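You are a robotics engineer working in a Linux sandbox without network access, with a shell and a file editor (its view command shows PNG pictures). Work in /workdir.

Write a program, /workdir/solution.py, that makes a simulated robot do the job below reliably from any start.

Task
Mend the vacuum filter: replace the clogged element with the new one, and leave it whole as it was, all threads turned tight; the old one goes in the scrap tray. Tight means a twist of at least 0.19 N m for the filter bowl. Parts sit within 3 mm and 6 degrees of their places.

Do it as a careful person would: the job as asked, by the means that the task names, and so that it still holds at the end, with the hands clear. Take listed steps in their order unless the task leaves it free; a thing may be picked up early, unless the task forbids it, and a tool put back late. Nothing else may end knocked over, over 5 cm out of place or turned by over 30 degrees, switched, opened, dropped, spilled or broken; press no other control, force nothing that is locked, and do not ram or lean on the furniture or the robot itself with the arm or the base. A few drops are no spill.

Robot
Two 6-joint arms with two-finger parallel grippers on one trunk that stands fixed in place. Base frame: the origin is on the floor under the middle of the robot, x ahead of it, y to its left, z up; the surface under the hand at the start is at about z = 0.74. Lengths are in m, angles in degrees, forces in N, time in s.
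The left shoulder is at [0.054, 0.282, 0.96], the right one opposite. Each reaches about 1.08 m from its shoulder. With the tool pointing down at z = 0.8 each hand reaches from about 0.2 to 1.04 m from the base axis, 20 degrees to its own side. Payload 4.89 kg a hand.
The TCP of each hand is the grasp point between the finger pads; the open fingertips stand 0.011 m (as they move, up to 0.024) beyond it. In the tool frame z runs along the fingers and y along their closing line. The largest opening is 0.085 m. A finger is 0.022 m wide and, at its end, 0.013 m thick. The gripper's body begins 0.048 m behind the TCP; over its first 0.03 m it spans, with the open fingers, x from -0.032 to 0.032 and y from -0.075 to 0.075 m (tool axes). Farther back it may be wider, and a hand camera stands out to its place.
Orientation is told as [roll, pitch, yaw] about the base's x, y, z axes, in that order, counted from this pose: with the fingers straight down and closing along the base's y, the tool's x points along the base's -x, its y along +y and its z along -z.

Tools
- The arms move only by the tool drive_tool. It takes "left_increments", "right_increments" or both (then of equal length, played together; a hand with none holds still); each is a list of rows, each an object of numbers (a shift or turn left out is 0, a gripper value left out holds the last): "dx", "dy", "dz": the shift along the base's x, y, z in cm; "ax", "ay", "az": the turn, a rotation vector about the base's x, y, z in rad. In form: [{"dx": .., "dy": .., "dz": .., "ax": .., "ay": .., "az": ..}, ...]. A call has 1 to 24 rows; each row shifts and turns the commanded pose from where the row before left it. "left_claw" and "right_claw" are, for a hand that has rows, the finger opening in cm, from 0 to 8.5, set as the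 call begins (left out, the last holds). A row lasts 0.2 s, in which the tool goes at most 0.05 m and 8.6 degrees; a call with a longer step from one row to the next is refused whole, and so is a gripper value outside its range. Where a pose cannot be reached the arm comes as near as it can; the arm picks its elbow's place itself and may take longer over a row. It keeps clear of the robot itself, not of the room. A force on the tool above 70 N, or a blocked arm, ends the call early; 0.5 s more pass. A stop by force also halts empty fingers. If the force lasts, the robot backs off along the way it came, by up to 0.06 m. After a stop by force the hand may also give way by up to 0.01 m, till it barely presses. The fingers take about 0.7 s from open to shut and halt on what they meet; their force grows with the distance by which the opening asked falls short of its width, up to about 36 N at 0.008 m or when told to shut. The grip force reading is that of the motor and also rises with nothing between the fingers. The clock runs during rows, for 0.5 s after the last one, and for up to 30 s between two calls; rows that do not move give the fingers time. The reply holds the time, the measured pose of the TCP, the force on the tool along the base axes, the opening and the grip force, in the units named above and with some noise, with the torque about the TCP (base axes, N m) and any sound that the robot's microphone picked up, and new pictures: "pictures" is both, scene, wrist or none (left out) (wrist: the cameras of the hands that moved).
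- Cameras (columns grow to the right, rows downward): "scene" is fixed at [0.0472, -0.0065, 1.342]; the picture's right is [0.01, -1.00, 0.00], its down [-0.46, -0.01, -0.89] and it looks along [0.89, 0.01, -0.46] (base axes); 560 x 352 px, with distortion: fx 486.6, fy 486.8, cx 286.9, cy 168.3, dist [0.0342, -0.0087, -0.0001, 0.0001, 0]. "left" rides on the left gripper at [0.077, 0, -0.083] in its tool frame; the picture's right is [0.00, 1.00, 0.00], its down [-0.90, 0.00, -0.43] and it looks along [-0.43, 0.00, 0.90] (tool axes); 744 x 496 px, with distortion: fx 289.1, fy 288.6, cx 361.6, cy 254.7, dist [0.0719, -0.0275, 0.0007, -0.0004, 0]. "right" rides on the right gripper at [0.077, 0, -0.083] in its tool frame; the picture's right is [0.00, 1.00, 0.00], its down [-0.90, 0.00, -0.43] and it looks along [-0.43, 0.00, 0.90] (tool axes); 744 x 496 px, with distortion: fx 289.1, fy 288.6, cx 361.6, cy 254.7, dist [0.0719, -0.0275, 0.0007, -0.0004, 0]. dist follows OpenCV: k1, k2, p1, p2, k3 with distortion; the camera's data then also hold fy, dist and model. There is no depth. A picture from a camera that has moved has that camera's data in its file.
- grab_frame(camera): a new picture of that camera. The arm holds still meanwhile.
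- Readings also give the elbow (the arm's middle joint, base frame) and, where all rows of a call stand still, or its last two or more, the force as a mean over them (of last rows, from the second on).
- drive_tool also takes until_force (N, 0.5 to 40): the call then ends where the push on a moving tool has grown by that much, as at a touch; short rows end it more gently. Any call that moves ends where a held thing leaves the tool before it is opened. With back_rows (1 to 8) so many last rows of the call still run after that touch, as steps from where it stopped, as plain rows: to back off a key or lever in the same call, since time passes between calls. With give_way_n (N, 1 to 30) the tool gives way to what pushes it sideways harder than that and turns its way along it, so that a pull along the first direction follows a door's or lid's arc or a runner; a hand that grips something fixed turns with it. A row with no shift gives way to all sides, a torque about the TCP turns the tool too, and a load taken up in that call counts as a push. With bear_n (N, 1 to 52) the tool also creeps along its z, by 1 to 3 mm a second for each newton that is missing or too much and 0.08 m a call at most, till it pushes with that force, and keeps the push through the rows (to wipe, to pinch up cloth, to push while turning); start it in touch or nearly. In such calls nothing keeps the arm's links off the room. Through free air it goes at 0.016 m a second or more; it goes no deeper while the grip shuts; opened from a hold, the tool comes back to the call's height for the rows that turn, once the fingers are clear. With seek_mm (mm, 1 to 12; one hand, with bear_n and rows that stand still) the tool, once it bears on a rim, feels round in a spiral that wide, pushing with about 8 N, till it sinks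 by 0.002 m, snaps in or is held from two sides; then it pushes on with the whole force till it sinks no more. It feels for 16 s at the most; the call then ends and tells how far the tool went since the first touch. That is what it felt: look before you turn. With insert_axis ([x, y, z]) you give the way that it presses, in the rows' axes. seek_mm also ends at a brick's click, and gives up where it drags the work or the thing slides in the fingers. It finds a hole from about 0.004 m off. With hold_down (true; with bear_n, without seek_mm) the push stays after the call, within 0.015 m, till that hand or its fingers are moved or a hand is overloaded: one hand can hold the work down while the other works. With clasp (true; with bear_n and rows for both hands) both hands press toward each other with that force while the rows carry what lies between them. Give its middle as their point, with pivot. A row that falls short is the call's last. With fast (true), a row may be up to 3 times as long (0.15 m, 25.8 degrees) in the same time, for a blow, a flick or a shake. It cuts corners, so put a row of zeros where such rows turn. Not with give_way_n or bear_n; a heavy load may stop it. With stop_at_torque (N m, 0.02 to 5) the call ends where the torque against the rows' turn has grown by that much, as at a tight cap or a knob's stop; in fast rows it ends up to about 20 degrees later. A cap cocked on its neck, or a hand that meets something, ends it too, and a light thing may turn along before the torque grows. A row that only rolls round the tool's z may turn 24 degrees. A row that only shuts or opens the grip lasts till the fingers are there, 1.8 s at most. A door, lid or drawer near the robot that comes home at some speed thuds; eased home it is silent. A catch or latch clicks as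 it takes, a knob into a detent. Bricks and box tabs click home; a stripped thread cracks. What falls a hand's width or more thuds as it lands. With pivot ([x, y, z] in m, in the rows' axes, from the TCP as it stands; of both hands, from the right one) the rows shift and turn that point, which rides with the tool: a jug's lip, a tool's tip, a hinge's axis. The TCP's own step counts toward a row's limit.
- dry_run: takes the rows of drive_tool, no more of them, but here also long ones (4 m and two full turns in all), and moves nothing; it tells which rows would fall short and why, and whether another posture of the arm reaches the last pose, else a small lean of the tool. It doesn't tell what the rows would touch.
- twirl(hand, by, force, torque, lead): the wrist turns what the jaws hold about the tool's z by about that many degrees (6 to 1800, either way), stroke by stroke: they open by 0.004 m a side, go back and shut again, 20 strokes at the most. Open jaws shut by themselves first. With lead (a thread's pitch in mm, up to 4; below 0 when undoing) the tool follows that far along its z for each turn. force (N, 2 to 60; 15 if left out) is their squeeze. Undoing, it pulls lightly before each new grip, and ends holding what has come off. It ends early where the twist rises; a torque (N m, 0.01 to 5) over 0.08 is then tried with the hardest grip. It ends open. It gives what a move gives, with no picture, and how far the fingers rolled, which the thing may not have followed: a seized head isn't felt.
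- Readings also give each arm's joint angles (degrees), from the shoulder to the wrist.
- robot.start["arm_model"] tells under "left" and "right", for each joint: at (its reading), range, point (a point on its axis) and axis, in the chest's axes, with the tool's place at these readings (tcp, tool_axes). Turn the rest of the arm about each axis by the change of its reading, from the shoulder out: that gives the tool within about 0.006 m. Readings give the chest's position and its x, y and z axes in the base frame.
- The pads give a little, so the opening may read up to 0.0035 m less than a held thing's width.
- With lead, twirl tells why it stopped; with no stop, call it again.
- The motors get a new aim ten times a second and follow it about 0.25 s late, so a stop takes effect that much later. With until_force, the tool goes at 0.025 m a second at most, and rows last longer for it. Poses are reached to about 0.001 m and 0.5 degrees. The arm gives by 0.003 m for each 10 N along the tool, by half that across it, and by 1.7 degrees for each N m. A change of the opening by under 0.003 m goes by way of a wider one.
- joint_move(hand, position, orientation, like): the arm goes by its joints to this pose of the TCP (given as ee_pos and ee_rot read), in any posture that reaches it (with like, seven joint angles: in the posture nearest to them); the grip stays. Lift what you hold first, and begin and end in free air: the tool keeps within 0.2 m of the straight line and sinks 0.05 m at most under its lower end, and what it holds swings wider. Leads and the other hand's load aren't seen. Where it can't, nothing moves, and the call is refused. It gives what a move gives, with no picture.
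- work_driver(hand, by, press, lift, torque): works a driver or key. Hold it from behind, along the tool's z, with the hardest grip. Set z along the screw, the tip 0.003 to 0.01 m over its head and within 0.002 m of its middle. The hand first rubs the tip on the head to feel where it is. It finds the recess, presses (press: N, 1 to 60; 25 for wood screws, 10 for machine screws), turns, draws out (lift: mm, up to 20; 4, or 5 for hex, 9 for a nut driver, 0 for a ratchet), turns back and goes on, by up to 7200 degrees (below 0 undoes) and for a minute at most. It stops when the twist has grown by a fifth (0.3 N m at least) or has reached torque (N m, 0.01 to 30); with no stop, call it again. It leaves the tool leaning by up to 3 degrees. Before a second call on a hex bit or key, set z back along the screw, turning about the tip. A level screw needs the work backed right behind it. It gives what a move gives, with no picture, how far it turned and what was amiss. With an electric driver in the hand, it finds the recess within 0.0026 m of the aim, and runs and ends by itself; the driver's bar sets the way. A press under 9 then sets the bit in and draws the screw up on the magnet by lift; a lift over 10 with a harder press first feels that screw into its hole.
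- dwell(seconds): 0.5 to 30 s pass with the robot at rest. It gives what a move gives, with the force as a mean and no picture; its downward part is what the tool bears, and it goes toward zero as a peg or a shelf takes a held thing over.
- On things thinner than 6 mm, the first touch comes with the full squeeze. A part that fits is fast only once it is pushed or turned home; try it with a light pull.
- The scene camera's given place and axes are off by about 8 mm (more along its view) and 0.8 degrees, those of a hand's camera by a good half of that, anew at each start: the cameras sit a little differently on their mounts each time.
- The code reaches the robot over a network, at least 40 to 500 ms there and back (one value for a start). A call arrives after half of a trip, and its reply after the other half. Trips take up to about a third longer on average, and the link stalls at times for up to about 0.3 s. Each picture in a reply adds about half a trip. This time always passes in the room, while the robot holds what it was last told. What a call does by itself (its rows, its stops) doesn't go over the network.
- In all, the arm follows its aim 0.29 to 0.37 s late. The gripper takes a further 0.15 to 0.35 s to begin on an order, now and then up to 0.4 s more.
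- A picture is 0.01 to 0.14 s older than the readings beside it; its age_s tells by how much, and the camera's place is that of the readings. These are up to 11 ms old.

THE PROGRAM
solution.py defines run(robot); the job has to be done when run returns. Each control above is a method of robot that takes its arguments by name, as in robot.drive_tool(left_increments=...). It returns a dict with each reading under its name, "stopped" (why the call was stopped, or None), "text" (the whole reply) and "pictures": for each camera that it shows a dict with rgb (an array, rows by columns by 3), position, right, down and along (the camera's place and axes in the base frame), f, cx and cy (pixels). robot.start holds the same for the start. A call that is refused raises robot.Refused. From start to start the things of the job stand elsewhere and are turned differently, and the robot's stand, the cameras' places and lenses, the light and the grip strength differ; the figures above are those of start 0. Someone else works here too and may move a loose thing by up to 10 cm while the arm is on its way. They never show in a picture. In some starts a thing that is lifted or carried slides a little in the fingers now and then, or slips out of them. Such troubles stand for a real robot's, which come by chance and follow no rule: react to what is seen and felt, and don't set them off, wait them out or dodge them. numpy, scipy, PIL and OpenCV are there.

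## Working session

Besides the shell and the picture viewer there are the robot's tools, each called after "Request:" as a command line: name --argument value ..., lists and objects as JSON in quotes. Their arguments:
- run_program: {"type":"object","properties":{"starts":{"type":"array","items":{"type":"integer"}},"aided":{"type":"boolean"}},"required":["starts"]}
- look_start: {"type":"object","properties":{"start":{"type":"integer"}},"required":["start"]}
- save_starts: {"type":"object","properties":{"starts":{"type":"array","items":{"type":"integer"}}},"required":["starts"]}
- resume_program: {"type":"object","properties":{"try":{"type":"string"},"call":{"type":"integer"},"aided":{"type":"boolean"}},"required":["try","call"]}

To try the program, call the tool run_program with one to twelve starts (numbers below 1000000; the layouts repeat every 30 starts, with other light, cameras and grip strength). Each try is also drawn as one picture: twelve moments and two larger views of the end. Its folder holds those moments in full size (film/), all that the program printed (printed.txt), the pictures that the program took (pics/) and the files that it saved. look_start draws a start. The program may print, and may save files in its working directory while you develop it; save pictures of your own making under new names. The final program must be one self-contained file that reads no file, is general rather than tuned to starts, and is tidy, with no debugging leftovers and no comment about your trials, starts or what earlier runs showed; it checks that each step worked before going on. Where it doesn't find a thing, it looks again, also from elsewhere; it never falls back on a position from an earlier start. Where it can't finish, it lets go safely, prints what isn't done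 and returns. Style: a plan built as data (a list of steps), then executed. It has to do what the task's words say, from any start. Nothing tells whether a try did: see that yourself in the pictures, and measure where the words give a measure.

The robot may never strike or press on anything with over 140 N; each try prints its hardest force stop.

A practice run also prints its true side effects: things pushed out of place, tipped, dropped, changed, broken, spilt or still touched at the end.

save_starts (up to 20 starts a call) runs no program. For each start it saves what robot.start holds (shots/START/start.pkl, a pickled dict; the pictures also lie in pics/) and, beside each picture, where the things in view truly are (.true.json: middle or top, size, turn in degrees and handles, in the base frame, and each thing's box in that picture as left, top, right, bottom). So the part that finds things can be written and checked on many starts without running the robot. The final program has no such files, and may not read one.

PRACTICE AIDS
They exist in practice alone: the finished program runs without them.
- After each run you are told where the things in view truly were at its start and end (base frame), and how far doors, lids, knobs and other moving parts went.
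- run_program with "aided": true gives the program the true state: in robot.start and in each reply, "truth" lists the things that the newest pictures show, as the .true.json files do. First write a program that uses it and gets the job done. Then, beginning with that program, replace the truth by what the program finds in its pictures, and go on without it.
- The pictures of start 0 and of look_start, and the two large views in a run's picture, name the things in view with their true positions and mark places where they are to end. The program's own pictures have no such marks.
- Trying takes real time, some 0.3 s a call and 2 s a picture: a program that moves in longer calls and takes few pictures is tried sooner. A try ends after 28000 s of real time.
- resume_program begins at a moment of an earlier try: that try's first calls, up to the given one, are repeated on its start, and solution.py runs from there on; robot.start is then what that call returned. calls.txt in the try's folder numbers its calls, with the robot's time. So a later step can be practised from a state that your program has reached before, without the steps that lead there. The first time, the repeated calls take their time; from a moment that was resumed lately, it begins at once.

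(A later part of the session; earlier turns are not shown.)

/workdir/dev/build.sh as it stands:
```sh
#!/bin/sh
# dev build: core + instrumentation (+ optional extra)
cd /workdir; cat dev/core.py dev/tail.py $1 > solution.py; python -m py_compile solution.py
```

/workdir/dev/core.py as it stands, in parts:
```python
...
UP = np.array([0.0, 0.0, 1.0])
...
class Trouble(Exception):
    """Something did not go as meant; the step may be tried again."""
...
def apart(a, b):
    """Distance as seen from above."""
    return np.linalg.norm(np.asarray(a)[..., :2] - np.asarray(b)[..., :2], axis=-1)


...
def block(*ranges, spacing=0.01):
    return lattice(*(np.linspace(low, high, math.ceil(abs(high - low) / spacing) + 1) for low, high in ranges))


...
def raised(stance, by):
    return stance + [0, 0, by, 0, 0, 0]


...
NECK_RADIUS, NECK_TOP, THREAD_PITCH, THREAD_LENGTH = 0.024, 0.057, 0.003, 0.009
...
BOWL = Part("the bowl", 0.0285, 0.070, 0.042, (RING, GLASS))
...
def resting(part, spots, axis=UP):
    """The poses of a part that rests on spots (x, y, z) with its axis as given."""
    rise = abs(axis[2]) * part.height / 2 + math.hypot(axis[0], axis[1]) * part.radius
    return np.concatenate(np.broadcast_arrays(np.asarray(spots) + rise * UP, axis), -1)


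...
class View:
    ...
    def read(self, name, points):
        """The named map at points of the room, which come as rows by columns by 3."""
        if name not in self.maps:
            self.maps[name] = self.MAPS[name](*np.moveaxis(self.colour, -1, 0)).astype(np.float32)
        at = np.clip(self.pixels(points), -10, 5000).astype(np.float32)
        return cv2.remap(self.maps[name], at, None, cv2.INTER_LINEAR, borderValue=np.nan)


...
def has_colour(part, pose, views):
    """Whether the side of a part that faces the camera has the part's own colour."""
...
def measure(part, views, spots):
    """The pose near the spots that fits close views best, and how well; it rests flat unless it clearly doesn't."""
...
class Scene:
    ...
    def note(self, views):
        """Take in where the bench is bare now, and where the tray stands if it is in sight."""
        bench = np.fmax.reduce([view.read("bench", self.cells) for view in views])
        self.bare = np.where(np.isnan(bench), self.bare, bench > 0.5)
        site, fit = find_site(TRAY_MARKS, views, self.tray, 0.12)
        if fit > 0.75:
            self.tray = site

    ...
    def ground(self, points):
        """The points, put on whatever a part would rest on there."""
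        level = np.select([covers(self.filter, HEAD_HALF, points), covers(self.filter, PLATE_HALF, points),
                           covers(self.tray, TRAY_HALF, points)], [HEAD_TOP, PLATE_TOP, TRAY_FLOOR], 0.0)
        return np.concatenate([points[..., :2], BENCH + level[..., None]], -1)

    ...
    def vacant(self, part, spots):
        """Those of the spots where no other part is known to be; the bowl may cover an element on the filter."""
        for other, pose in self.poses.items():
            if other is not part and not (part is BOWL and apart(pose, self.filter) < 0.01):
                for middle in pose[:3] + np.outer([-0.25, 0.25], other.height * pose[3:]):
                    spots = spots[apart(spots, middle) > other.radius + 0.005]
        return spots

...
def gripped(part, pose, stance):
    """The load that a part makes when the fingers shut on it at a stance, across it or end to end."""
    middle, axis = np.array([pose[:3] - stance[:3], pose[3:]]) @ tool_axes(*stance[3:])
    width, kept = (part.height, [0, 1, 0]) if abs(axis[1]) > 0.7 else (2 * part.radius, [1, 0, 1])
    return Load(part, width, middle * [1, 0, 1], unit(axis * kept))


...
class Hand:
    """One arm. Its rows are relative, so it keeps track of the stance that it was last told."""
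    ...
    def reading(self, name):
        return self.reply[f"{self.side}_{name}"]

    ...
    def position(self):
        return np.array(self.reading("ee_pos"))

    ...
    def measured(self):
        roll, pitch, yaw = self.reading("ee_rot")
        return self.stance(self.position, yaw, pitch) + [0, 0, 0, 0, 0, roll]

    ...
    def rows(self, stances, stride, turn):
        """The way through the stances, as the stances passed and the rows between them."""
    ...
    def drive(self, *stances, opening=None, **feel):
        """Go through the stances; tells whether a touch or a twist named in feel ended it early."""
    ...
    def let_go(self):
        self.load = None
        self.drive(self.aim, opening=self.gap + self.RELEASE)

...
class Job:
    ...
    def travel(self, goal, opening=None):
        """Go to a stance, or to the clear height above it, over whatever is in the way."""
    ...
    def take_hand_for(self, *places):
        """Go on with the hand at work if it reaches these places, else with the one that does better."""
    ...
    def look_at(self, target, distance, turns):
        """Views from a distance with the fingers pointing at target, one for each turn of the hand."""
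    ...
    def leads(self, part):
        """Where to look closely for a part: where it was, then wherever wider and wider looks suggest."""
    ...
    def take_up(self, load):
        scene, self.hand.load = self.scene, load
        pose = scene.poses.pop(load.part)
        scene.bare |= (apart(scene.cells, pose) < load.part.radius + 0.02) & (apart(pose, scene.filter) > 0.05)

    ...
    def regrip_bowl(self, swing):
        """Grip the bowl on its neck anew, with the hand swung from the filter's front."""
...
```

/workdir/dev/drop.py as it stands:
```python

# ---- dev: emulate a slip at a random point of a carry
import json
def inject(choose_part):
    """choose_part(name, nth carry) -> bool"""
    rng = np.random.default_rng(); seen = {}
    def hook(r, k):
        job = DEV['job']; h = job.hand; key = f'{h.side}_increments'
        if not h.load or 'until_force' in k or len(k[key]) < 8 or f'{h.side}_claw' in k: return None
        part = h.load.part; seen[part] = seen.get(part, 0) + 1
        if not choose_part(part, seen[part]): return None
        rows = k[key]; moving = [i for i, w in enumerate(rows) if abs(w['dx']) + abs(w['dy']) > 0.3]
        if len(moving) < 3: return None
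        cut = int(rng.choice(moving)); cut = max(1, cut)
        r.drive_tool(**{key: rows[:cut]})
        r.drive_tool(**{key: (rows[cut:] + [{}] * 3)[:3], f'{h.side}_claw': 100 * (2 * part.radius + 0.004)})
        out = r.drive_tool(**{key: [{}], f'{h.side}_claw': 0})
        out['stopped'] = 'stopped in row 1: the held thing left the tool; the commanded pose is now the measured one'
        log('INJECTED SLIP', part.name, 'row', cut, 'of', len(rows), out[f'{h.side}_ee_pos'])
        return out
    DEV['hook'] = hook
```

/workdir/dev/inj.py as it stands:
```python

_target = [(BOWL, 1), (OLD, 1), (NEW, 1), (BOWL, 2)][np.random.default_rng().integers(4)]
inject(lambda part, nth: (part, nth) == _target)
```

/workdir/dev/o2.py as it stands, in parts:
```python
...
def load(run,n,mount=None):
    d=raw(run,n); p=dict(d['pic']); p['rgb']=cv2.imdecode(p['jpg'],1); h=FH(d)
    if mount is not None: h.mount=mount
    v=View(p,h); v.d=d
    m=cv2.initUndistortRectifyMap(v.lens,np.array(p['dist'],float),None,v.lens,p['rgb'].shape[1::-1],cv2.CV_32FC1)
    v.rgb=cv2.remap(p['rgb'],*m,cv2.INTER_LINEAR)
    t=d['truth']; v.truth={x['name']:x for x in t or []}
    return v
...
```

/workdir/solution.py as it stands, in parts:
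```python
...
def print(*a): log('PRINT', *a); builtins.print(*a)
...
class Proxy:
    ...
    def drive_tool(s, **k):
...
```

```bash
cd /workdir; f(){ grep -vE "VIEW|find_site|has_colour|likely_poses 0\." runs/017_start$1/log.txt | cut -c1-260; }; echo "=== 6"; f 6 | grep -B22 -A1 "  247 r"; echo; echo "=== 12";  f 12 | grep -B40 "  222 l"; f 12 | grep -E "fit_mount"
```

```text
=== 6
   * likely_poses 1.0s ('the bowl', 4050, [([0.44, -0.262, 0.776], 0, 0.76)])
   * measure 2.8s ('the bowl', [0.4399, -0.2611, 0.775], [0.0, 0.0, 1.0], 'tilt', 0, 'fit', 0.68, 'TRUE', ([0.44, -0.261, 0.775], 'tilt', 0, 'yaw', -1.0))
   * is_at 9.3s ('the bowl', 'seat', False)
>> pick the bowl
   * choose 0.9s (130, [0.44, -0.261, 0.782, 0.044, 0.0], 0.079, 'awk', np.float64(0.0))
  233 r t=506.5 n=8 {'right_claw': 7.9} p=[0.4396, -0.2625, 0.8599] r=[0.1, 0.1, -0.1] F=[0.4, 0.9, 0.4] M=[-0.01, 0.02, -0.01] gap=0.0787
  235 r t=511.1 n=2 {'until_force': 5} p=[0.4437, -0.2642, 0.7843] r=[0.1, 0.1, -0.1] F=[-0.2, 0.3, -0.7] M=[-0.01, 0.06, 0.02] gap=0.0787
  236 r t=513.5 n=2 {'right_claw': 0.0} p=[0.4437, -0.2642, 0.7838] r=[0.1, 0.1, -0.1] F=[0.2, -0.3, 0.8] M=[0.0, -0.01, 0.02] gap=0.0534
  237 r t=514.9 n=1 {'until_force': 10} p=[0.4389, -0.263, 0.7963] r=[0.1, 0.1, -0.1] F=[-0.4, -0.5, -0.8] M=[0.02, -0.02, -0.01] gap=0.0534
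   * take_up 0.0s ([0.0, 0.0, 0.007], [0.0, 0.0, -1.0])
>> put seat
  238 r t=516.0 n=1  p=[0.4385, -0.2615, 0.8098] r=[0.1, 0.1, -0.1] F=[-1.1, -0.5, -1.0] M=[-0.02, -0.01, 0.01] gap=0.0534
   * choose 0.3s (11, [0.435, -0.1, 0.833, 0.044, 0.0], 0.076, 'awk', np.float64(0.0))
  240 r t=520.1 n=15  p=[0.4329, -0.0996, 0.9047] r=[0.1, 0.1, -0.1] F=[0.6, -0.6, -0.4] M=[0.02, -0.01, 0.03] gap=0.0534
  241 r t=523.9 n=5 {'until_force': 4} p=[0.4318, -0.0979, 0.8368] r=[0.1, 0.1, -0.1] F=[-0.2, 0.2, 1.2] M=[-0.01, -0.03, 0.04] gap=0.0534
      TEXT ['stopped in row 5 (right hand): TOUCH']
  242 r t=526.3 n=8 {'insert_axis': [0, 0, -1], 'bear_n': 8} p=[0.4316, -0.0979, 0.8368] r=[0.0, 0.0, -0.2] F=[-1.2, -1.0, 9.1] M=[-0.03, -0.06, -0.01] gap=0.0534
  243 r t=528.2 n=1 {'right_claw': 7.24} p=[0.4317, -0.0979, 0.8369] r=[0.0, 0.1, -0.1] F=[-0.1, 0.4, -0.3] M=[-0.04, 0.02, -0.01] gap=0.0726
  244 r t=529.4 n=2  p=[0.4322, -0.1005, 0.9031] r=[0.1, 0.0, -0.1] F=[0.5, 0.2, 0.2] M=[0.01, -0.02, 0.02] gap=0.0726
==== CHECK put the bowl back on its neck
   * choose 0.2s (28, [0.435, -0.1, 0.931, 45.044, 0.0], 0.085, 'awk', np.float64(0.0))
  246 r t=530.7 n=1  p=[0.4333, -0.1006, 0.9076] r=[0.0, 0.1, -0.1] F=[-0.3, 0.1, 0.8] M=[0.0, 0.02, 0.02] gap=0.0726
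  247 r t=533.5 n=8 {'right_claw': 8.5} p=[0.4335, -0.0986, 0.9318] r=[0.0, -0.1, -44.7] F=[-0.6, -1.2, -0.3] M=[-0.02, -0.02, 0.02] gap=0.085
  249 r t=537.6 n=14 {'right_claw': 8.5} p=[0.4355, -0.0988, 0.9326] r=[0.1, -0.1, 45.0] F=[0.7, -0.8, 0.0] M=[0.0, 0.01, 0.02] gap=0.085

=== 12
  191 l t=345.4 n=14 {'left_claw': 8.5} p=[0.402, -0.183, 1.0397] r=[0.0, -0.1, 45.1] F=[0.0, -0.2, 0.1] M=[0.03, -0.04, -0.01] gap=0.0851
   * likely_poses 7.1s ('the bowl', 97474, [([0.423, -0.248, 0.775], 0, 0.78), ([0.362, -0.051, 0.811], 90, 0.28), ([0.356, -0.061, 0.81], 90, 0.27), ([0.392, -0.097, 0.773], 90, 0.26), ([0.338, 0.181, 0.773], 90, 0.24), ([0.337, 0.166, 0.772], 90, 0.24)])
   * choose 1.7s (28, [0.423, -0.248, 0.88, -45.042, 0.0], 0.085, 'awk', np.float64(0.0))
  194 l t=354.0 n=8 {'left_claw': 8.5} p=[0.4213, -0.2449, 0.8799] r=[0.0, -0.2, 44.9] F=[0.3, 0.4, 0.4] M=[0.0, 0.01, 0.03] gap=0.0851
  196 l t=357.7 n=14 {'left_claw': 8.5} p=[0.4228, -0.2521, 0.88] r=[-0.1, 0.0, -45.2] F=[0.1, -0.6, 0.8] M=[0.0, 0.0, 0.02] gap=0.0851
   * likely_poses 1.0s ('the bowl', 4050, [([0.422, -0.248, 0.775], 1, 0.82)])
   * measure 2.4s ('the bowl', [0.4221, -0.2478, 0.775], [0.0, 0.0, 1.0], 'tilt', 0, 'fit', 0.79, 'TRUE', ([0.421, -0.248, 0.775], 'tilt', 0, 'yaw', -105.0))
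   * is_at 36.4s ('the bowl', 'seat', False)
>> pick the bowl
   * choose 0.7s (130, [0.422, -0.248, 0.782, -0.042, 0.0], 0.079, 'awk', np.float64(0.0))
  199 l t=362.3 n=8 {'left_claw': 7.9} p=[0.4212, -0.2481, 0.8585] r=[0.0, 0.1, -0.2] F=[-0.3, -0.1, 0.2] M=[0.03, 0.0, 0.0] gap=0.0796
  201 l t=366.4 n=2 {'until_force': 5} p=[0.4228, -0.2486, 0.7829] r=[0.0, 0.1, -0.2] F=[-0.1, -1.0, 0.1] M=[0.01, -0.03, -0.01] gap=0.0796
  202 l t=368.7 n=2 {'left_claw': 0.0} p=[0.4228, -0.2485, 0.783] r=[0.0, 0.1, -0.2] F=[0.3, 0.2, 0.3] M=[0.0, -0.01, 0.02] gap=0.0531
  203 l t=369.9 n=1 {'until_force': 10} p=[0.4222, -0.2492, 0.7967] r=[0.0, 0.1, -0.2] F=[-0.4, -0.4, -1.5] M=[0.02, 0.0, 0.02] gap=0.0531
   * take_up 0.0s ([0.0, 0.0, 0.007], [0.0, 0.0, -1.0])
>> put seat
  204 l t=371.0 n=1  p=[0.4236, -0.2467, 0.811] r=[0.0, 0.1, -0.2] F=[0.4, 0.6, -0.7] M=[0.0, 0.02, -0.02] gap=0.0531
   * choose 0.2s (11, [0.386, -0.049, 0.833, -0.042, 0.0], 0.076, 'awk', np.float64(0.0))
  206 l t=375.2 n=17  p=[0.3854, -0.0478, 0.9017] r=[0.0, 0.1, -0.2] F=[0.6, -1.2, -1.1] M=[0.01, -0.03, 0.02] gap=0.0531
  207 l t=378.9 n=5 {'until_force': 4} p=[0.386, -0.0497, 0.8341] r=[-0.6, -0.3, 0.4] F=[1.6, -1.6, 0.4] M=[-0.06, -0.05, 0.02] gap=0.0531
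      TEXT ['stopped in row 5 (left hand): TOUCH']
  208 l t=381.1 n=8 {'insert_axis': [0, 0, -1], 'bear_n': 8} p=[0.386, -0.0498, 0.834] r=[-0.5, -0.1, 0.4] F=[0.6, -1.1, 8.3] M=[-0.01, 0.14, -0.01] gap=0.0531
  209 l t=382.8 n=1 {'left_claw': 7.21} p=[0.386, -0.0499, 0.834] r=[-0.4, -0.1, 0.4] F=[-0.9, 0.1, -0.5] M=[0.06, -0.02, 0.0] gap=0.0728
  210 l t=383.9 n=2  p=[0.3841, -0.0471, 0.9057] r=[-0.4, -0.2, 0.4] F=[0.6, 0.0, 0.1] M=[0.01, -0.01, 0.0] gap=0.0728
==== CHECK put the bowl back on its neck
   * choose 0.2s (28, [0.386, -0.049, 0.931, -45.042, 0.0], 0.085, 'awk', np.float64(0.0))
  212 l t=386.5 n=8 {'left_claw': 8.5} p=[0.3853, -0.0495, 0.9302] r=[-0.2, 0.1, 45.2] F=[0.7, -0.1, -0.3] M=[0.0, 0.01, -0.03] gap=0.0854
  214 l t=390.2 n=14 {'left_claw': 8.5} p=[0.3851, -0.0496, 0.9302] r=[0.1, -0.2, -45.1] F=[0.2, 0.2, -0.1] M=[0.01, -0.01, 0.05] gap=0.0854
   * likely_poses 1.5s ('the bowl', 2106, [([0.387, -0.05, 0.817], 0, 0.69)])
   * likely_poses 2.0s ('the bowl', 4050, [([0.386, -0.05, 0.822], 0, 0.83)])
   * measure 4.6s ('the bowl', [0.3865, -0.0495, 0.817], [0.0, 0.0, 1.0], 'tilt', 0, 'fit', 0.72, 'TRUE', ([0.385, -0.05, 0.826], 'tilt', 0, 'yaw', -103.0))
   * is_at 11.0s ('the bowl', 'seat', True)
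==== CHECK screw the bowl tight
>> screw_on
  216 l t=396.8 n=19 {'left_claw': 8.5} p=[0.3859, -0.0478, 0.8876] r=[0.1, 0.0, 90.2] F=[0.0, -0.7, -0.2] M=[0.0, 0.03, 0.0] gap=0.0854
  217 l t=399.7 n=2 {'until_force': 5} p=[0.3838, -0.0469, 0.8331] r=[0.1, 0.0, 90.1] F=[-0.7, -0.8, -0.1] M=[0.0, 0.03, -0.03] gap=0.0854
  218 l t=402.0 n=2 {'left_claw': 0.0} p=[0.3848, -0.0476, 0.8332] r=[-0.1, 0.0, 89.9] F=[2.2, -2.4, 0.5] M=[0.01, 0.01, -0.02] gap=0.0525
  219 l t=407.1 n=22 {'bear_n': 5, 'stop_at_torque': 0.15} p=[0.3847, -0.0518, 0.8327] r=[-0.1, -1.0, -89.8] F=[0.7, -18.0, 5.2] M=[-0.13, 0.26, 0.08] gap=0.0525
  220 l t=409.2 n=1 {'left_claw': 7.1499999999999995} p=[0.3847, -0.0519, 0.8327] r=[-0.1, -0.9, -89.8] F=[0.1, -0.2, 0.9] M=[0.04, 0.01, 0.01] gap=0.0716
  221 l t=414.2 n=22  p=[0.384, -0.0469, 0.8283] r=[0.0, 1.0, 89.7] F=[-0.7, 0.2, 0.8] M=[0.0, -0.01, 0.0] gap=0.0716
  222 l t=416.5 n=2 {'left_claw': 0.0} p=[0.3854, -0.0466, 0.8288] r=[0.1, 0.7, 89.8] F=[0.8, 0.2, 1.9] M=[0.04, -0.01, 0.0] gap=0.0528
   * fit_mount 1.3s ([0.385, -0.0498, 0.2434], [0.4, -1.8, -0.4, -1.3, 5.4, 4.1], ([0.385, -0.05, 0.808], 'tilt', 0, 'yaw', -90.0))
   * fit_mount 0.7s ([0.3858, -0.0491, -0.0423], [0.4, 0.4, -2.0, -0.2, -3.2, -1.1], ([0.385, -0.05, 0.808], 'tilt', 0, 'yaw', -90.0))
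```

```bash
cd /workdir; cat > dev/e9.py <<'EOF'
import numpy as np, json
def run(robot):
    out=[]
    side='right'
    pos=np.array(robot.start[side+'_ee_pos']); yaw=0.0
    def go(d,turn=0.0,tag='',**k):
        nonlocal pos,yaw
        n=max(1,int(np.ceil(np.linalg.norm(d)/0.04)),int(np.ceil(abs(turn)/8.3)))
        r=robot.drive_tool(**{side+'_increments':[dict(dx=100*d[0]/n,dy=100*d[1]/n,dz=100*d[2]/n,az=np.radians(turn)/n)]*n},**k)
        pos=pos+d; yaw+=turn
        out.append((tag,(np.array(r[side+'_ee_pos'])-pos).tolist(),r[side+'_ee_rot'],yaw))
    go(np.array([0.42,-0.2,0.98])-pos,0,'first')
    for size in (0.06,0.02,0.01,0.005,0.002):
        for i in range(24): go(np.array([0,0,size*(-1)**i]),0,f'z{size}')
    for i in range(24): go(np.array([0,0,0.06*(-1)**i]),0,'zf',until_force=5)
    go(np.zeros(3),90,'first')
    for i in range(20): go(np.zeros(3),-180*(-1)**i,'yaw')
    json.dump(out,open('err.json','w'))
EOF
cp dev/e9.py solution.py
```

```text
(no output)
```

Request:
run_program --starts '[6,7,12,4]' --aided true

```text
start 6: the program ran to its end; ended at 315 s after 166 calls; force stops 0; side effects: none; picture: runs/018_start6/film.png
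truly, at the start (base frame, m): new element middle [0.397, 0.014, 0.766], turned -93.0 degrees; filter bowl middle [0.435, -0.1, 0.817], turned -90.0 degrees; clogged element middle [0.435, -0.1, 0.808], turned -90.0 degrees; scrap top [0.415, 0.135, 0.744], turned -90.0 degrees; white sensor block middle [0.665, -0.42, 0.749], turned 12.0 degrees; filter leaflet middle [0.681, -0.014, 0.873], turned -101.0 degrees; wet pulp pot middle [0.465, -0.44, 0.756], turned -103.0 degrees; scrap tray middle [0.415, 0.135, 0.757], turned -90.0 degrees; paint brush middle [0.855, -0.52, 0.748], turned -110.0 degrees
truly, at the end (base frame, m): new element middle [0.397, 0.014, 0.766], turned -93.0 degrees; filter bowl middle [0.435, -0.1, 0.817], turned -90.0 degrees; clogged element middle [0.435, -0.1, 0.808], turned -90.0 degrees; scrap top [0.415, 0.135, 0.744], turned -90.0 degrees; wet pulp pot middle [0.465, -0.44, 0.756], turned -103.0 degrees; filter leaflet middle [0.681, -0.014, 0.873], turned -101.0 degrees; white sensor block middle [0.665, -0.42, 0.749], turned 12.0 degrees; scrap tray middle [0.415, 0.135, 0.757], turned -90.0 degrees

start 7: the program ran to its end; ended at 308 s after 166 calls; force stops 0; side effects: none; picture: runs/018_start7/film.png
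truly, at the start (base frame, m): new element middle [0.439, -0.216, 0.766], turned -74.0 degrees; filter bowl middle [0.435, 0.0, 0.817], turned -90.0 degrees; clogged element middle [0.435, 0.0, 0.808], turned -90.0 degrees; scrap top [0.415, 0.235, 0.744], turned -90.0 degrees; white sensor block middle [0.665, -0.32, 0.749], turned 12.0 degrees; scrap tray middle [0.415, 0.235, 0.757], turned -90.0 degrees; filter leaflet middle [0.639, 0.008, 0.873], turned -88.0 degrees; wet pulp pot middle [0.465, -0.34, 0.756], turned -103.0 degrees; paint brush middle [0.855, -0.42, 0.748], turned -110.0 degrees
truly, at the end (base frame, m): new element middle [0.439, -0.216, 0.766], turned -74.0 degrees; filter bowl middle [0.435, 0.0, 0.817], turned -90.0 degrees; clogged element middle [0.435, 0.0, 0.808], turned -90.0 degrees; scrap top [0.415, 0.235, 0.744], turned -90.0 degrees; wet pulp pot middle [0.465, -0.34, 0.756], turned -103.0 degrees; filter leaflet middle [0.639, 0.008, 0.873], turned -88.0 degrees; scrap tray middle [0.415, 0.235, 0.757], turned -90.0 degrees; white sensor block middle [0.665, -0.32, 0.749], turned 12.0 degrees

start 12: the program ran to its end; ended at 289 s after 166 calls; force stops 0; side effects: none; picture: runs/018_start12/film.png
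truly, at the start (base frame, m): new element middle [0.418, -0.319, 0.766], turned 177.0 degrees; filter bowl middle [0.385, -0.05, 0.817], turned -90.0 degrees; clogged element middle [0.385, -0.05, 0.808], turned -90.0 degrees; scrap top [0.365, 0.185, 0.744], turned -90.0 degrees; white sensor block middle [0.615, -0.37, 0.749], turned 12.0 degrees; filter leaflet middle [0.574, 0.014, 0.873], turned -95.0 degrees; wet pulp pot middle [0.415, -0.39, 0.756], turned -103.0 degrees; paint brush middle [0.805, -0.47, 0.748], turned -110.0 degrees; scrap tray middle [0.365, 0.185, 0.757], turned -90.0 degrees
truly, at the end (base frame, m): new element middle [0.418, -0.319, 0.766], turned 177.0 degrees; filter bowl middle [0.385, -0.05, 0.817], turned -90.0 degrees; clogged element middle [0.385, -0.05, 0.808], turned -90.0 degrees; scrap top [0.365, 0.185, 0.744], turned -90.0 degrees; wet pulp pot middle [0.415, -0.39, 0.756], turned -103.0 degrees; filter leaflet middle [0.574, 0.014, 0.873], turned -95.0 degrees; white sensor block middle [0.615, -0.37, 0.749], turned 12.0 degrees; scrap tray middle [0.365, 0.185, 0.757], turned -90.0 degrees

start 4: the program ran to its end; ended at 342 s after 166 calls; force stops 0; side effects: none; picture: runs/018_start4/film.png
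truly, at the start (base frame, m): new element middle [0.285, -0.22, 0.766], turned 157.0 degrees; filter bowl middle [0.385, 0.0, 0.817], turned -90.0 degrees; clogged element middle [0.385, 0.0, 0.808], turned -90.0 degrees; scrap top [0.365, 0.235, 0.744], turned -90.0 degrees; white sensor block middle [0.615, -0.32, 0.749], turned 12.0 degrees; filter leaflet middle [0.567, -0.023, 0.873], turned -95.0 degrees; wet pulp pot middle [0.415, -0.34, 0.756], turned -103.0 degrees; paint brush middle [0.805, -0.42, 0.748], turned -110.0 degrees; scrap tray middle [0.365, 0.235, 0.757], turned -90.0 degrees
truly, at the end (base frame, m): new element middle [0.285, -0.22, 0.766], turned 157.0 degrees; filter bowl middle [0.385, 0.0, 0.817], turned -90.0 degrees; clogged element middle [0.385, 0.0, 0.808], turned -90.0 degrees; scrap top [0.365, 0.235, 0.744], turned -90.0 degrees; wet pulp pot middle [0.415, -0.34, 0.756], turned -103.0 degrees; filter leaflet middle [0.567, -0.023, 0.873], turned -95.0 degrees; white sensor block middle [0.615, -0.32, 0.749], turned 12.0 degrees; scrap tray middle [0.365, 0.235, 0.757], turned -90.0 degrees
```

```bash
cd /workdir; cp dev/core.py solution.py; cat > dev/t6.py <<'EOF'
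import json,glob,numpy as np
np.set_printoptions(precision=1,suppress=True,linewidth=200)
for f in sorted(glob.glob('/workdir/runs/018_*/**/err.json',recursive=True)):
    o=json.load(open(f)); e=np.array([x[1] for x in o])*1000; tags=[x[0] for x in o]; d=np.diff(e,axis=0)
    print(f,'mean',e.mean(0))
    for t in dict.fromkeys(tags):
        if t=='first': continue
        i=np.array([k for k,x in enumerate(tags) if x==t])
        print(f'  {t:7} mean',e[i].mean(0),'sd',e[i].std(0),'inc sd',d[i-1].std(0),'max',np.abs(e[i]-e.mean(0)).max(0),'alt',(e[i][::2].mean(0)-e[i][1::2].mean(0)))
    print(e[[k for k,x in enumerate(tags) if x=='z0.005'],0]); print(e[[k for k,x in enumerate(tags) if x=='z0.002'],0])
EOF
dev/py dev/t6.py
```

```text
/workdir/runs/018_start12/err.json mean [-0.   0.6  0.3]
  z0.06   mean [-0.1  0.6 -0.4] sd [1.6 1.3 1.1] inc sd [1.6 1.6 1.1] max [3.2 2.  2.5] alt [ 0.2 -0.   0.2]
  z0.02   mean [0.1 0.6 1.1] sd [0.9 1.4 0.8] inc sd [1.1 1.3 1.1] max [1.9 3.3 1.9] alt [-0.1  0.1  0. ]
  z0.01   mean [0.3 0.7 0.3] sd [0.9 1.  0.9] inc sd [1.1 1.1 1.1] max [2.1 2.2 2.6] alt [ 0.4 -0.2 -0.1]
  z0.005  mean [0.1 0.4 0.3] sd [0.9 0.9 0.7] inc sd [1.  1.  0.9] max [1.8 2.2 1.2] alt [ 0.3 -0.3  0.4]
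  z0.002  mean [0.5 0.4 0. ] sd [0.9 0.7 1. ] inc sd [1.2 0.9 1.3] max [1.6 1.5 2.2] alt [ 0.3 -0.4  0.3]
  zf      mean [-1.   1.1  0.4] sd [1.6 1.5 1.5] inc sd [1.6 1.6 1.7] max [4.7 3.1 3.4] alt [ 0.7  0.1 -0.1]
  yaw     mean [-0.2  0.4  0.2] sd [0.7 0.7 0.6] inc sd [0.9 0.8 0.8] max [1.9 1.3 1.8] alt [ 0.1 -0.3 -0. ]
[-0.2 -0.3 -0.4 -1.5 -1.1 -1.7 -0.3 -0.2  0.6  0.4  0.4  0.6  1.8  1.   1.6  0.6 -1.1  0.6  0.7 -1.3  0.7  1.3  0.  -0.2]
[ 0.7  1.5  0.7  0.2  1.1  1.6  0.9  0.2 -0.5 -0.5  1.2  1.5  0.4 -1.2  1.5 -0.8 -1.3  1.   0.1  0.2  1.2  0.5  1.1 -0.4]
/workdir/runs/018_start4/err.json mean [-0.6 -0.  -0.1]
  z0.06   mean [-0.5  0.1 -0. ] sd [0.7 0.7 0.7] inc sd [1.1 0.8 1.1] max [1.7 1.6 1.6] alt [ 0.4 -0.4 -0.6]
  z0.02   mean [-0.7 -0.1 -0.2] sd [0.6 0.6 0.6] inc sd [0.8 0.7 0.8] max [1.2 1.2 1. ] alt [-0.3  0.1 -0.5]
  z0.01   mean [-0.3  0.1 -0.2] sd [0.6 0.6 0.7] inc sd [0.9 0.8 1.1] max [1.9 1.3 1.6] alt [-0.   0.4 -0.3]
  z0.005  mean [-0.5 -0.1 -0.2] sd [0.6 0.7 0.6] inc sd [0.6 0.9 0.9] max [1.8 1.6 1.6] alt [-0.1  0.4  0. ]
  z0.002  mean [-0.5  0.1 -0.3] sd [0.7 0.6 0.6] inc sd [0.9 0.8 0.9] max [1.4 1.3 1.4] alt [ 0.3 -0.3 -0.1]
  zf      mean [-0.7  0.1 -0.4] sd [0.8 0.7 0.8] inc sd [1.1 1.  1.1] max [1.4 1.6 2.1] alt [-0.3 -0.1 -0.2]
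  yaw     mean [-0.8 -0.4  0.2] sd [0.6 0.9 0.6] inc sd [0.6 0.9 0.6] max [1.2 2.  1. ] alt [ 0.  -0.1 -0. ]
[-0.4 -0.7 -0.8 -1.  -1.  -1.7 -0.6  0.3  0.1 -0.1 -1.2 -0.6 -0.4 -1.  -1.2 -0.4 -0.3  1.2  0.3  0.  -1.  -0.5 -0.3 -0.5]
[ 0.8 -1.2 -0.5 -0.2  0.1 -0.9 -1.1 -0.7 -1.1 -1.6  0.5 -1.1 -0.9 -0.5 -1.2 -1.4 -0.6 -1.   0.   0.5  0.  -0.5 -0.1  0.5]
/workdir/runs/018_start6/err.json mean [-0.5  1.   0.2]
  z0.06   mean [-0.5  0.8  0.4] sd [1.3 1.8 1.4] inc sd [1.5 1.7 2.1] max [2.5 4.4 3.6] alt [-0.5 -0.1  0.6]
  z0.02   mean [-1.   1.  -0.2] sd [1.3 0.9 1. ] inc sd [1.2 1.2 1.2] max [3.4 2.  2. ] alt [ 0.3  0.2 -0.5]
  z0.01   mean [-0.5  0.9  0.3] sd [1.1 1.3 0.7] inc sd [0.9 1.4 1. ] max [2.3 3.9 1.7] alt [-0.2  0.2  0.5]
  z0.005  mean [-0.3  1.2  0.3] sd [0.8 1.2 0.9] inc sd [0.8 1.2 1.3] max [1.9 2.4 1.8] alt [ 0.2  0.  -0. ]
  z0.002  mean [-0.3  1.2 -0. ] sd [1.1 0.8 0.9] inc sd [1.3 1.1 1.2] max [2.2 1.6 2.6] alt [-0.4 -0.4 -0.1]
  zf      mean [0.  0.7 0.2] sd [2.  1.1 1.6] inc sd [1.9 1.7 1.9] max [4.6 2.4 3.4] alt [ 0.2 -0.7 -0. ]
  yaw     mean [-0.7  1.2  0.1] sd [0.9 0.7 0.7] inc sd [1.1 1.  0.9] max [1.8 1.3 1.4] alt [0.3 0.5 0. ]
[ 0.2  0.2  0.3  0.2 -1.  -2.  -1.6 -0.9 -1.3 -0.2 -1.1 -1.  -0.1  0.3  1.4  0.1 -0.4  0.   0.4 -0.5 -0.6 -0.9  0.6 -0.4]
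[-0.9 -0.3 -1.  -1.9  0.   1.   0.6 -1.6 -1.2 -0.2 -0.4  1.   0.9  0.7  0.9  1.  -2.1 -1.5 -1.4 -1.2  0.3  1.7 -1.2  0.4]
/workdir/runs/018_start7/err.json mean [-0.1 -0.1 -0. ]
  z0.06   mean [ 0.3  0.1 -0.2] sd [1.5 1.5 1.3] inc sd [1.6 1.5 1.4] max [3.2 3.8 2.7] alt [-0.  -0.5  0.2]
  z0.02   mean [-1.2 -0.7 -0.1] sd [1.  1.  1.2] inc sd [1.3 0.9 1.1] max [2.6 2.4 2.5] alt [0.1 0.2 0.2]
  z0.01   mean [-0.4  0.1  0.4] sd [1.2 1.  1. ] inc sd [1.4 1.2 1.2] max [2.4 2.4 1.9] alt [0.9 0.1 0.6]
  z0.005  mean [ 0.4 -0.2  0. ] sd [0.7 0.8 0.7] inc sd [1.  1.1 1.2] max [1.8 1.6 1.9] alt [ 0.5 -0.3 -0.1]
  z0.002  mean [ 0.1 -0.3 -0.4] sd [1.  0.6 0.7] inc sd [1.1 0.9 0.8] max [2.2 1.3 1.8] alt [-0.5 -0.2  0.2]
  zf      mean [0.2 0.1 0. ] sd [1.4 1.7 1.4] inc sd [1.6 2.2 1.7] max [2.6 4.2 2.7] alt [ 0.5  0.6 -0.2]
  yaw     mean [-0.1  0.1  0.4] sd [0.7 0.7 0.9] inc sd [1.  0.9 1.5] max [1.5 1.1 2.8] alt [-0.   0.1  0.6]
[ 0.6  0.2  0.9 -0.9  0.  -1.5 -0.2  0.7  0.7  0.   0.9  0.1  1.4  0.7 -0.2  0.5  1.3 -0.3  0.6  0.5  0.   0.8  1.7  0.6]
[ 0.7  1.3  0.6  2.1  1.1  0.9  0.1  1.6 -0.4  0.7  0.4 -2.1 -1.  -0.4  0.   0.1 -0.8 -0.8 -1.2 -0.3 -1.2 -0.4 -0.7  1.4]
```

```bash
cd /workdir; cat > dev/ed.py <<'EOF'
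class Ed:
    def __init__(s,p='/workdir/dev/core.py'): s.p=p; s.t=open(p).read()
    def __call__(s,a,b):
        assert s.t.count(a)==1,(s.t.count(a),a); s.t=s.t.replace(a,b)
    def between(s,a,b,new):
        assert s.t.count(a)==1,(s.t.count(a),a); i=s.t.index(a); j=s.t.index(b,i); s.t=s.t[:i]+new+s.t[j:]
    def save(s): open(s.p,'w').write(s.t)
EOF
dev/py - <<'EOF'
from ed import Ed
e=Ed()
e('''            if fell_short or "now the measured one" in stopped:
                self.aim = self.measured()
            elif stopped or "bear_n" in feel:
                self.aim[2] = self.position[2]
            elif np.linalg.norm(self.reading("ft_force")) < 2.5:
                drift = self.measured() - self.aim
                self.aim += drift * np.where(np.abs(drift) > [0.003] * 3 + [0.7] * 3, 1.0, 0.25)
''','''            if fell_short or "now the measured one" in stopped or "seek_mm" in feel:
                self.aim = self.measured()
            elif stopped or "bear_n" in feel:
                self.aim[2] = self.position[2]
''')
e('''    def shut_on(self, part, width):''','''    def ease_to(self, goal, force):
        """Go to a stance in short moves, which land more exactly than long ones; tells whether it met something."""
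        for stance in self.rows([goal], 0.007, 8)[0]:
            if self.drive(stance, until_force=force) or np.linalg.norm(self.reading("ft_force")) > force + 1:
                return True
            self.aim += 0.15 * (self.measured() - self.aim)
        return False

    def shut_on(self, part, width):''')
e('if fit > 0.75:','if fit > 0.82:')
e.between('    def locate(self, part, bound_for):','    # ---- checking','''    def inspect(self, part, lead, bound_for):
        """The part's pose from a close look round a lead, or None if it is not there."""
        scene = self.scene
        spots = scene.vacant(part, scene.ground(lead[:3] + block((-0.02, 0.02), (-0.02, 0.02), (0, 0), spacing=0.005)))
        if not len(spots):
            return None
        self.take_hand_for(lead, bound_for)
        views = self.look_at(lead[:3], 0.07 + part.height / 2, (-45, 45))
        scene.note(views)
        pose, fit = measure(part, views, spots)
        return pose if fit > 0.4 and (part is BOWL or has_colour(part, pose, views)) else None

    def locate(self, part, bound_for):
        """Measure a part's pose afresh, with the hand that can take it to where it is bound."""
        for lead in self.leads(part):
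            with suppress(OutOfReach):
                pose = self.inspect(part, lead, bound_for)
                if pose is not None and apart(pose, lead) > 0.015:
                    pose = self.inspect(part, pose, bound_for)
                if pose is not None:
                    self.scene.poses[part], self.last_place[part] = pose, pose[:3]
                    return pose
        raise Trouble(f"{part.name} was not found")

''')
e('''            try:
                views = self.look_at(middle, 0.3, (-45, 45))
            except Trouble:
                continue
''','''            try:
                views = self.look_at(middle, 0.3, (-45, 45))
            except OutOfReach:
                continue
''')
e('raise Trouble(f"the {self.hand.side} hand cannot get there")','raise OutOfReach(f"the {self.hand.side} hand cannot get there")')
e('''the step may be tried again."""
''','''the step may be tried again."""


class OutOfReach(Trouble):
    """No stance was found that the arm can take."""
''')
e('from itertools import product','from contextlib import suppress\nfrom itertools import product')
e('''        load, stance = gripped(part, pose, stance), stance + (now - pose) / 3
        if hand.drive(stance, until_force=5):
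            raise Trouble(f"a finger met something on the way down to {part.name}")
        hand.shut_on(part, load.width)
''','''        shift = (now - pose) / 3
        pose, stance = pose + shift, stance + shift
        if hand.ease_to(stance, 5):
            raise Trouble(f"a finger met something on the way down to {part.name}")
        load = gripped(part, pose, np.r_[(hand.position + stance[:3]) / 2, stance[3:]])
        hand.shut_on(part, load.width)
''')
e('if not hand.drive(raised(stance, -0.02), until_force=4):','if not hand.ease_to(raised(stance, -0.02), 4):')
e.between('    def regrip_bowl(self, swing):','    def twist_home','''    def grip_bowl(self, swing, again):
        """Grip the bowl on its neck, from above or again after a stroke, with the hand swung from the front."""
        hand = self.hand
        stance = hand.stance(self.scene.seat + (BOWL.grip_height + THREAD_LENGTH) * UP, self.scene.filter[2] + swing)
        if again:
            hand.let_go()
            hand.drive(stance)
        else:
            self.travel(stance, Hand.WIDE)
            if hand.ease_to(stance, 5):
                raise Trouble("a finger met something on the way down to the bowl")
        hand.shut_on(BOWL, 2 * BOWL.radius)
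        return stance

    def unscrew(self):
        """Undo the bowl by half turns till a light pull lifts it; ends holding it."""
        self.twist = 0.0
        for stroke in range(12):
            stance = self.grip_bowl(-90, again=stroke > 0) + [0, 0, THREAD_PITCH / 2, 180, 0, 0]
            self.hand.drive(stance)
            if not self.hand.drive(raised(stance, 0.012), until_force=6):
                self.thread = max(self.thread, 180.0 * stroke)
                return self.take_up(gripped(BOWL, resting(BOWL, stance[:3] - BOWL.grip_height * UP), stance))
        raise Trouble("the bowl does not come off")

''')
e('''        for _ in range(12):
            stance = self.regrip_bowl(90)
''','''        for stroke in range(12):
            stance = self.grip_bowl(90, again=stroke > 0)
''')
e('if turned < self.thread - 400:','if turned < self.thread - 200:')
e.save()
EOF
sh dev/build.sh "dev/drop.py dev/inj.py"
```

```text
(no output)
```

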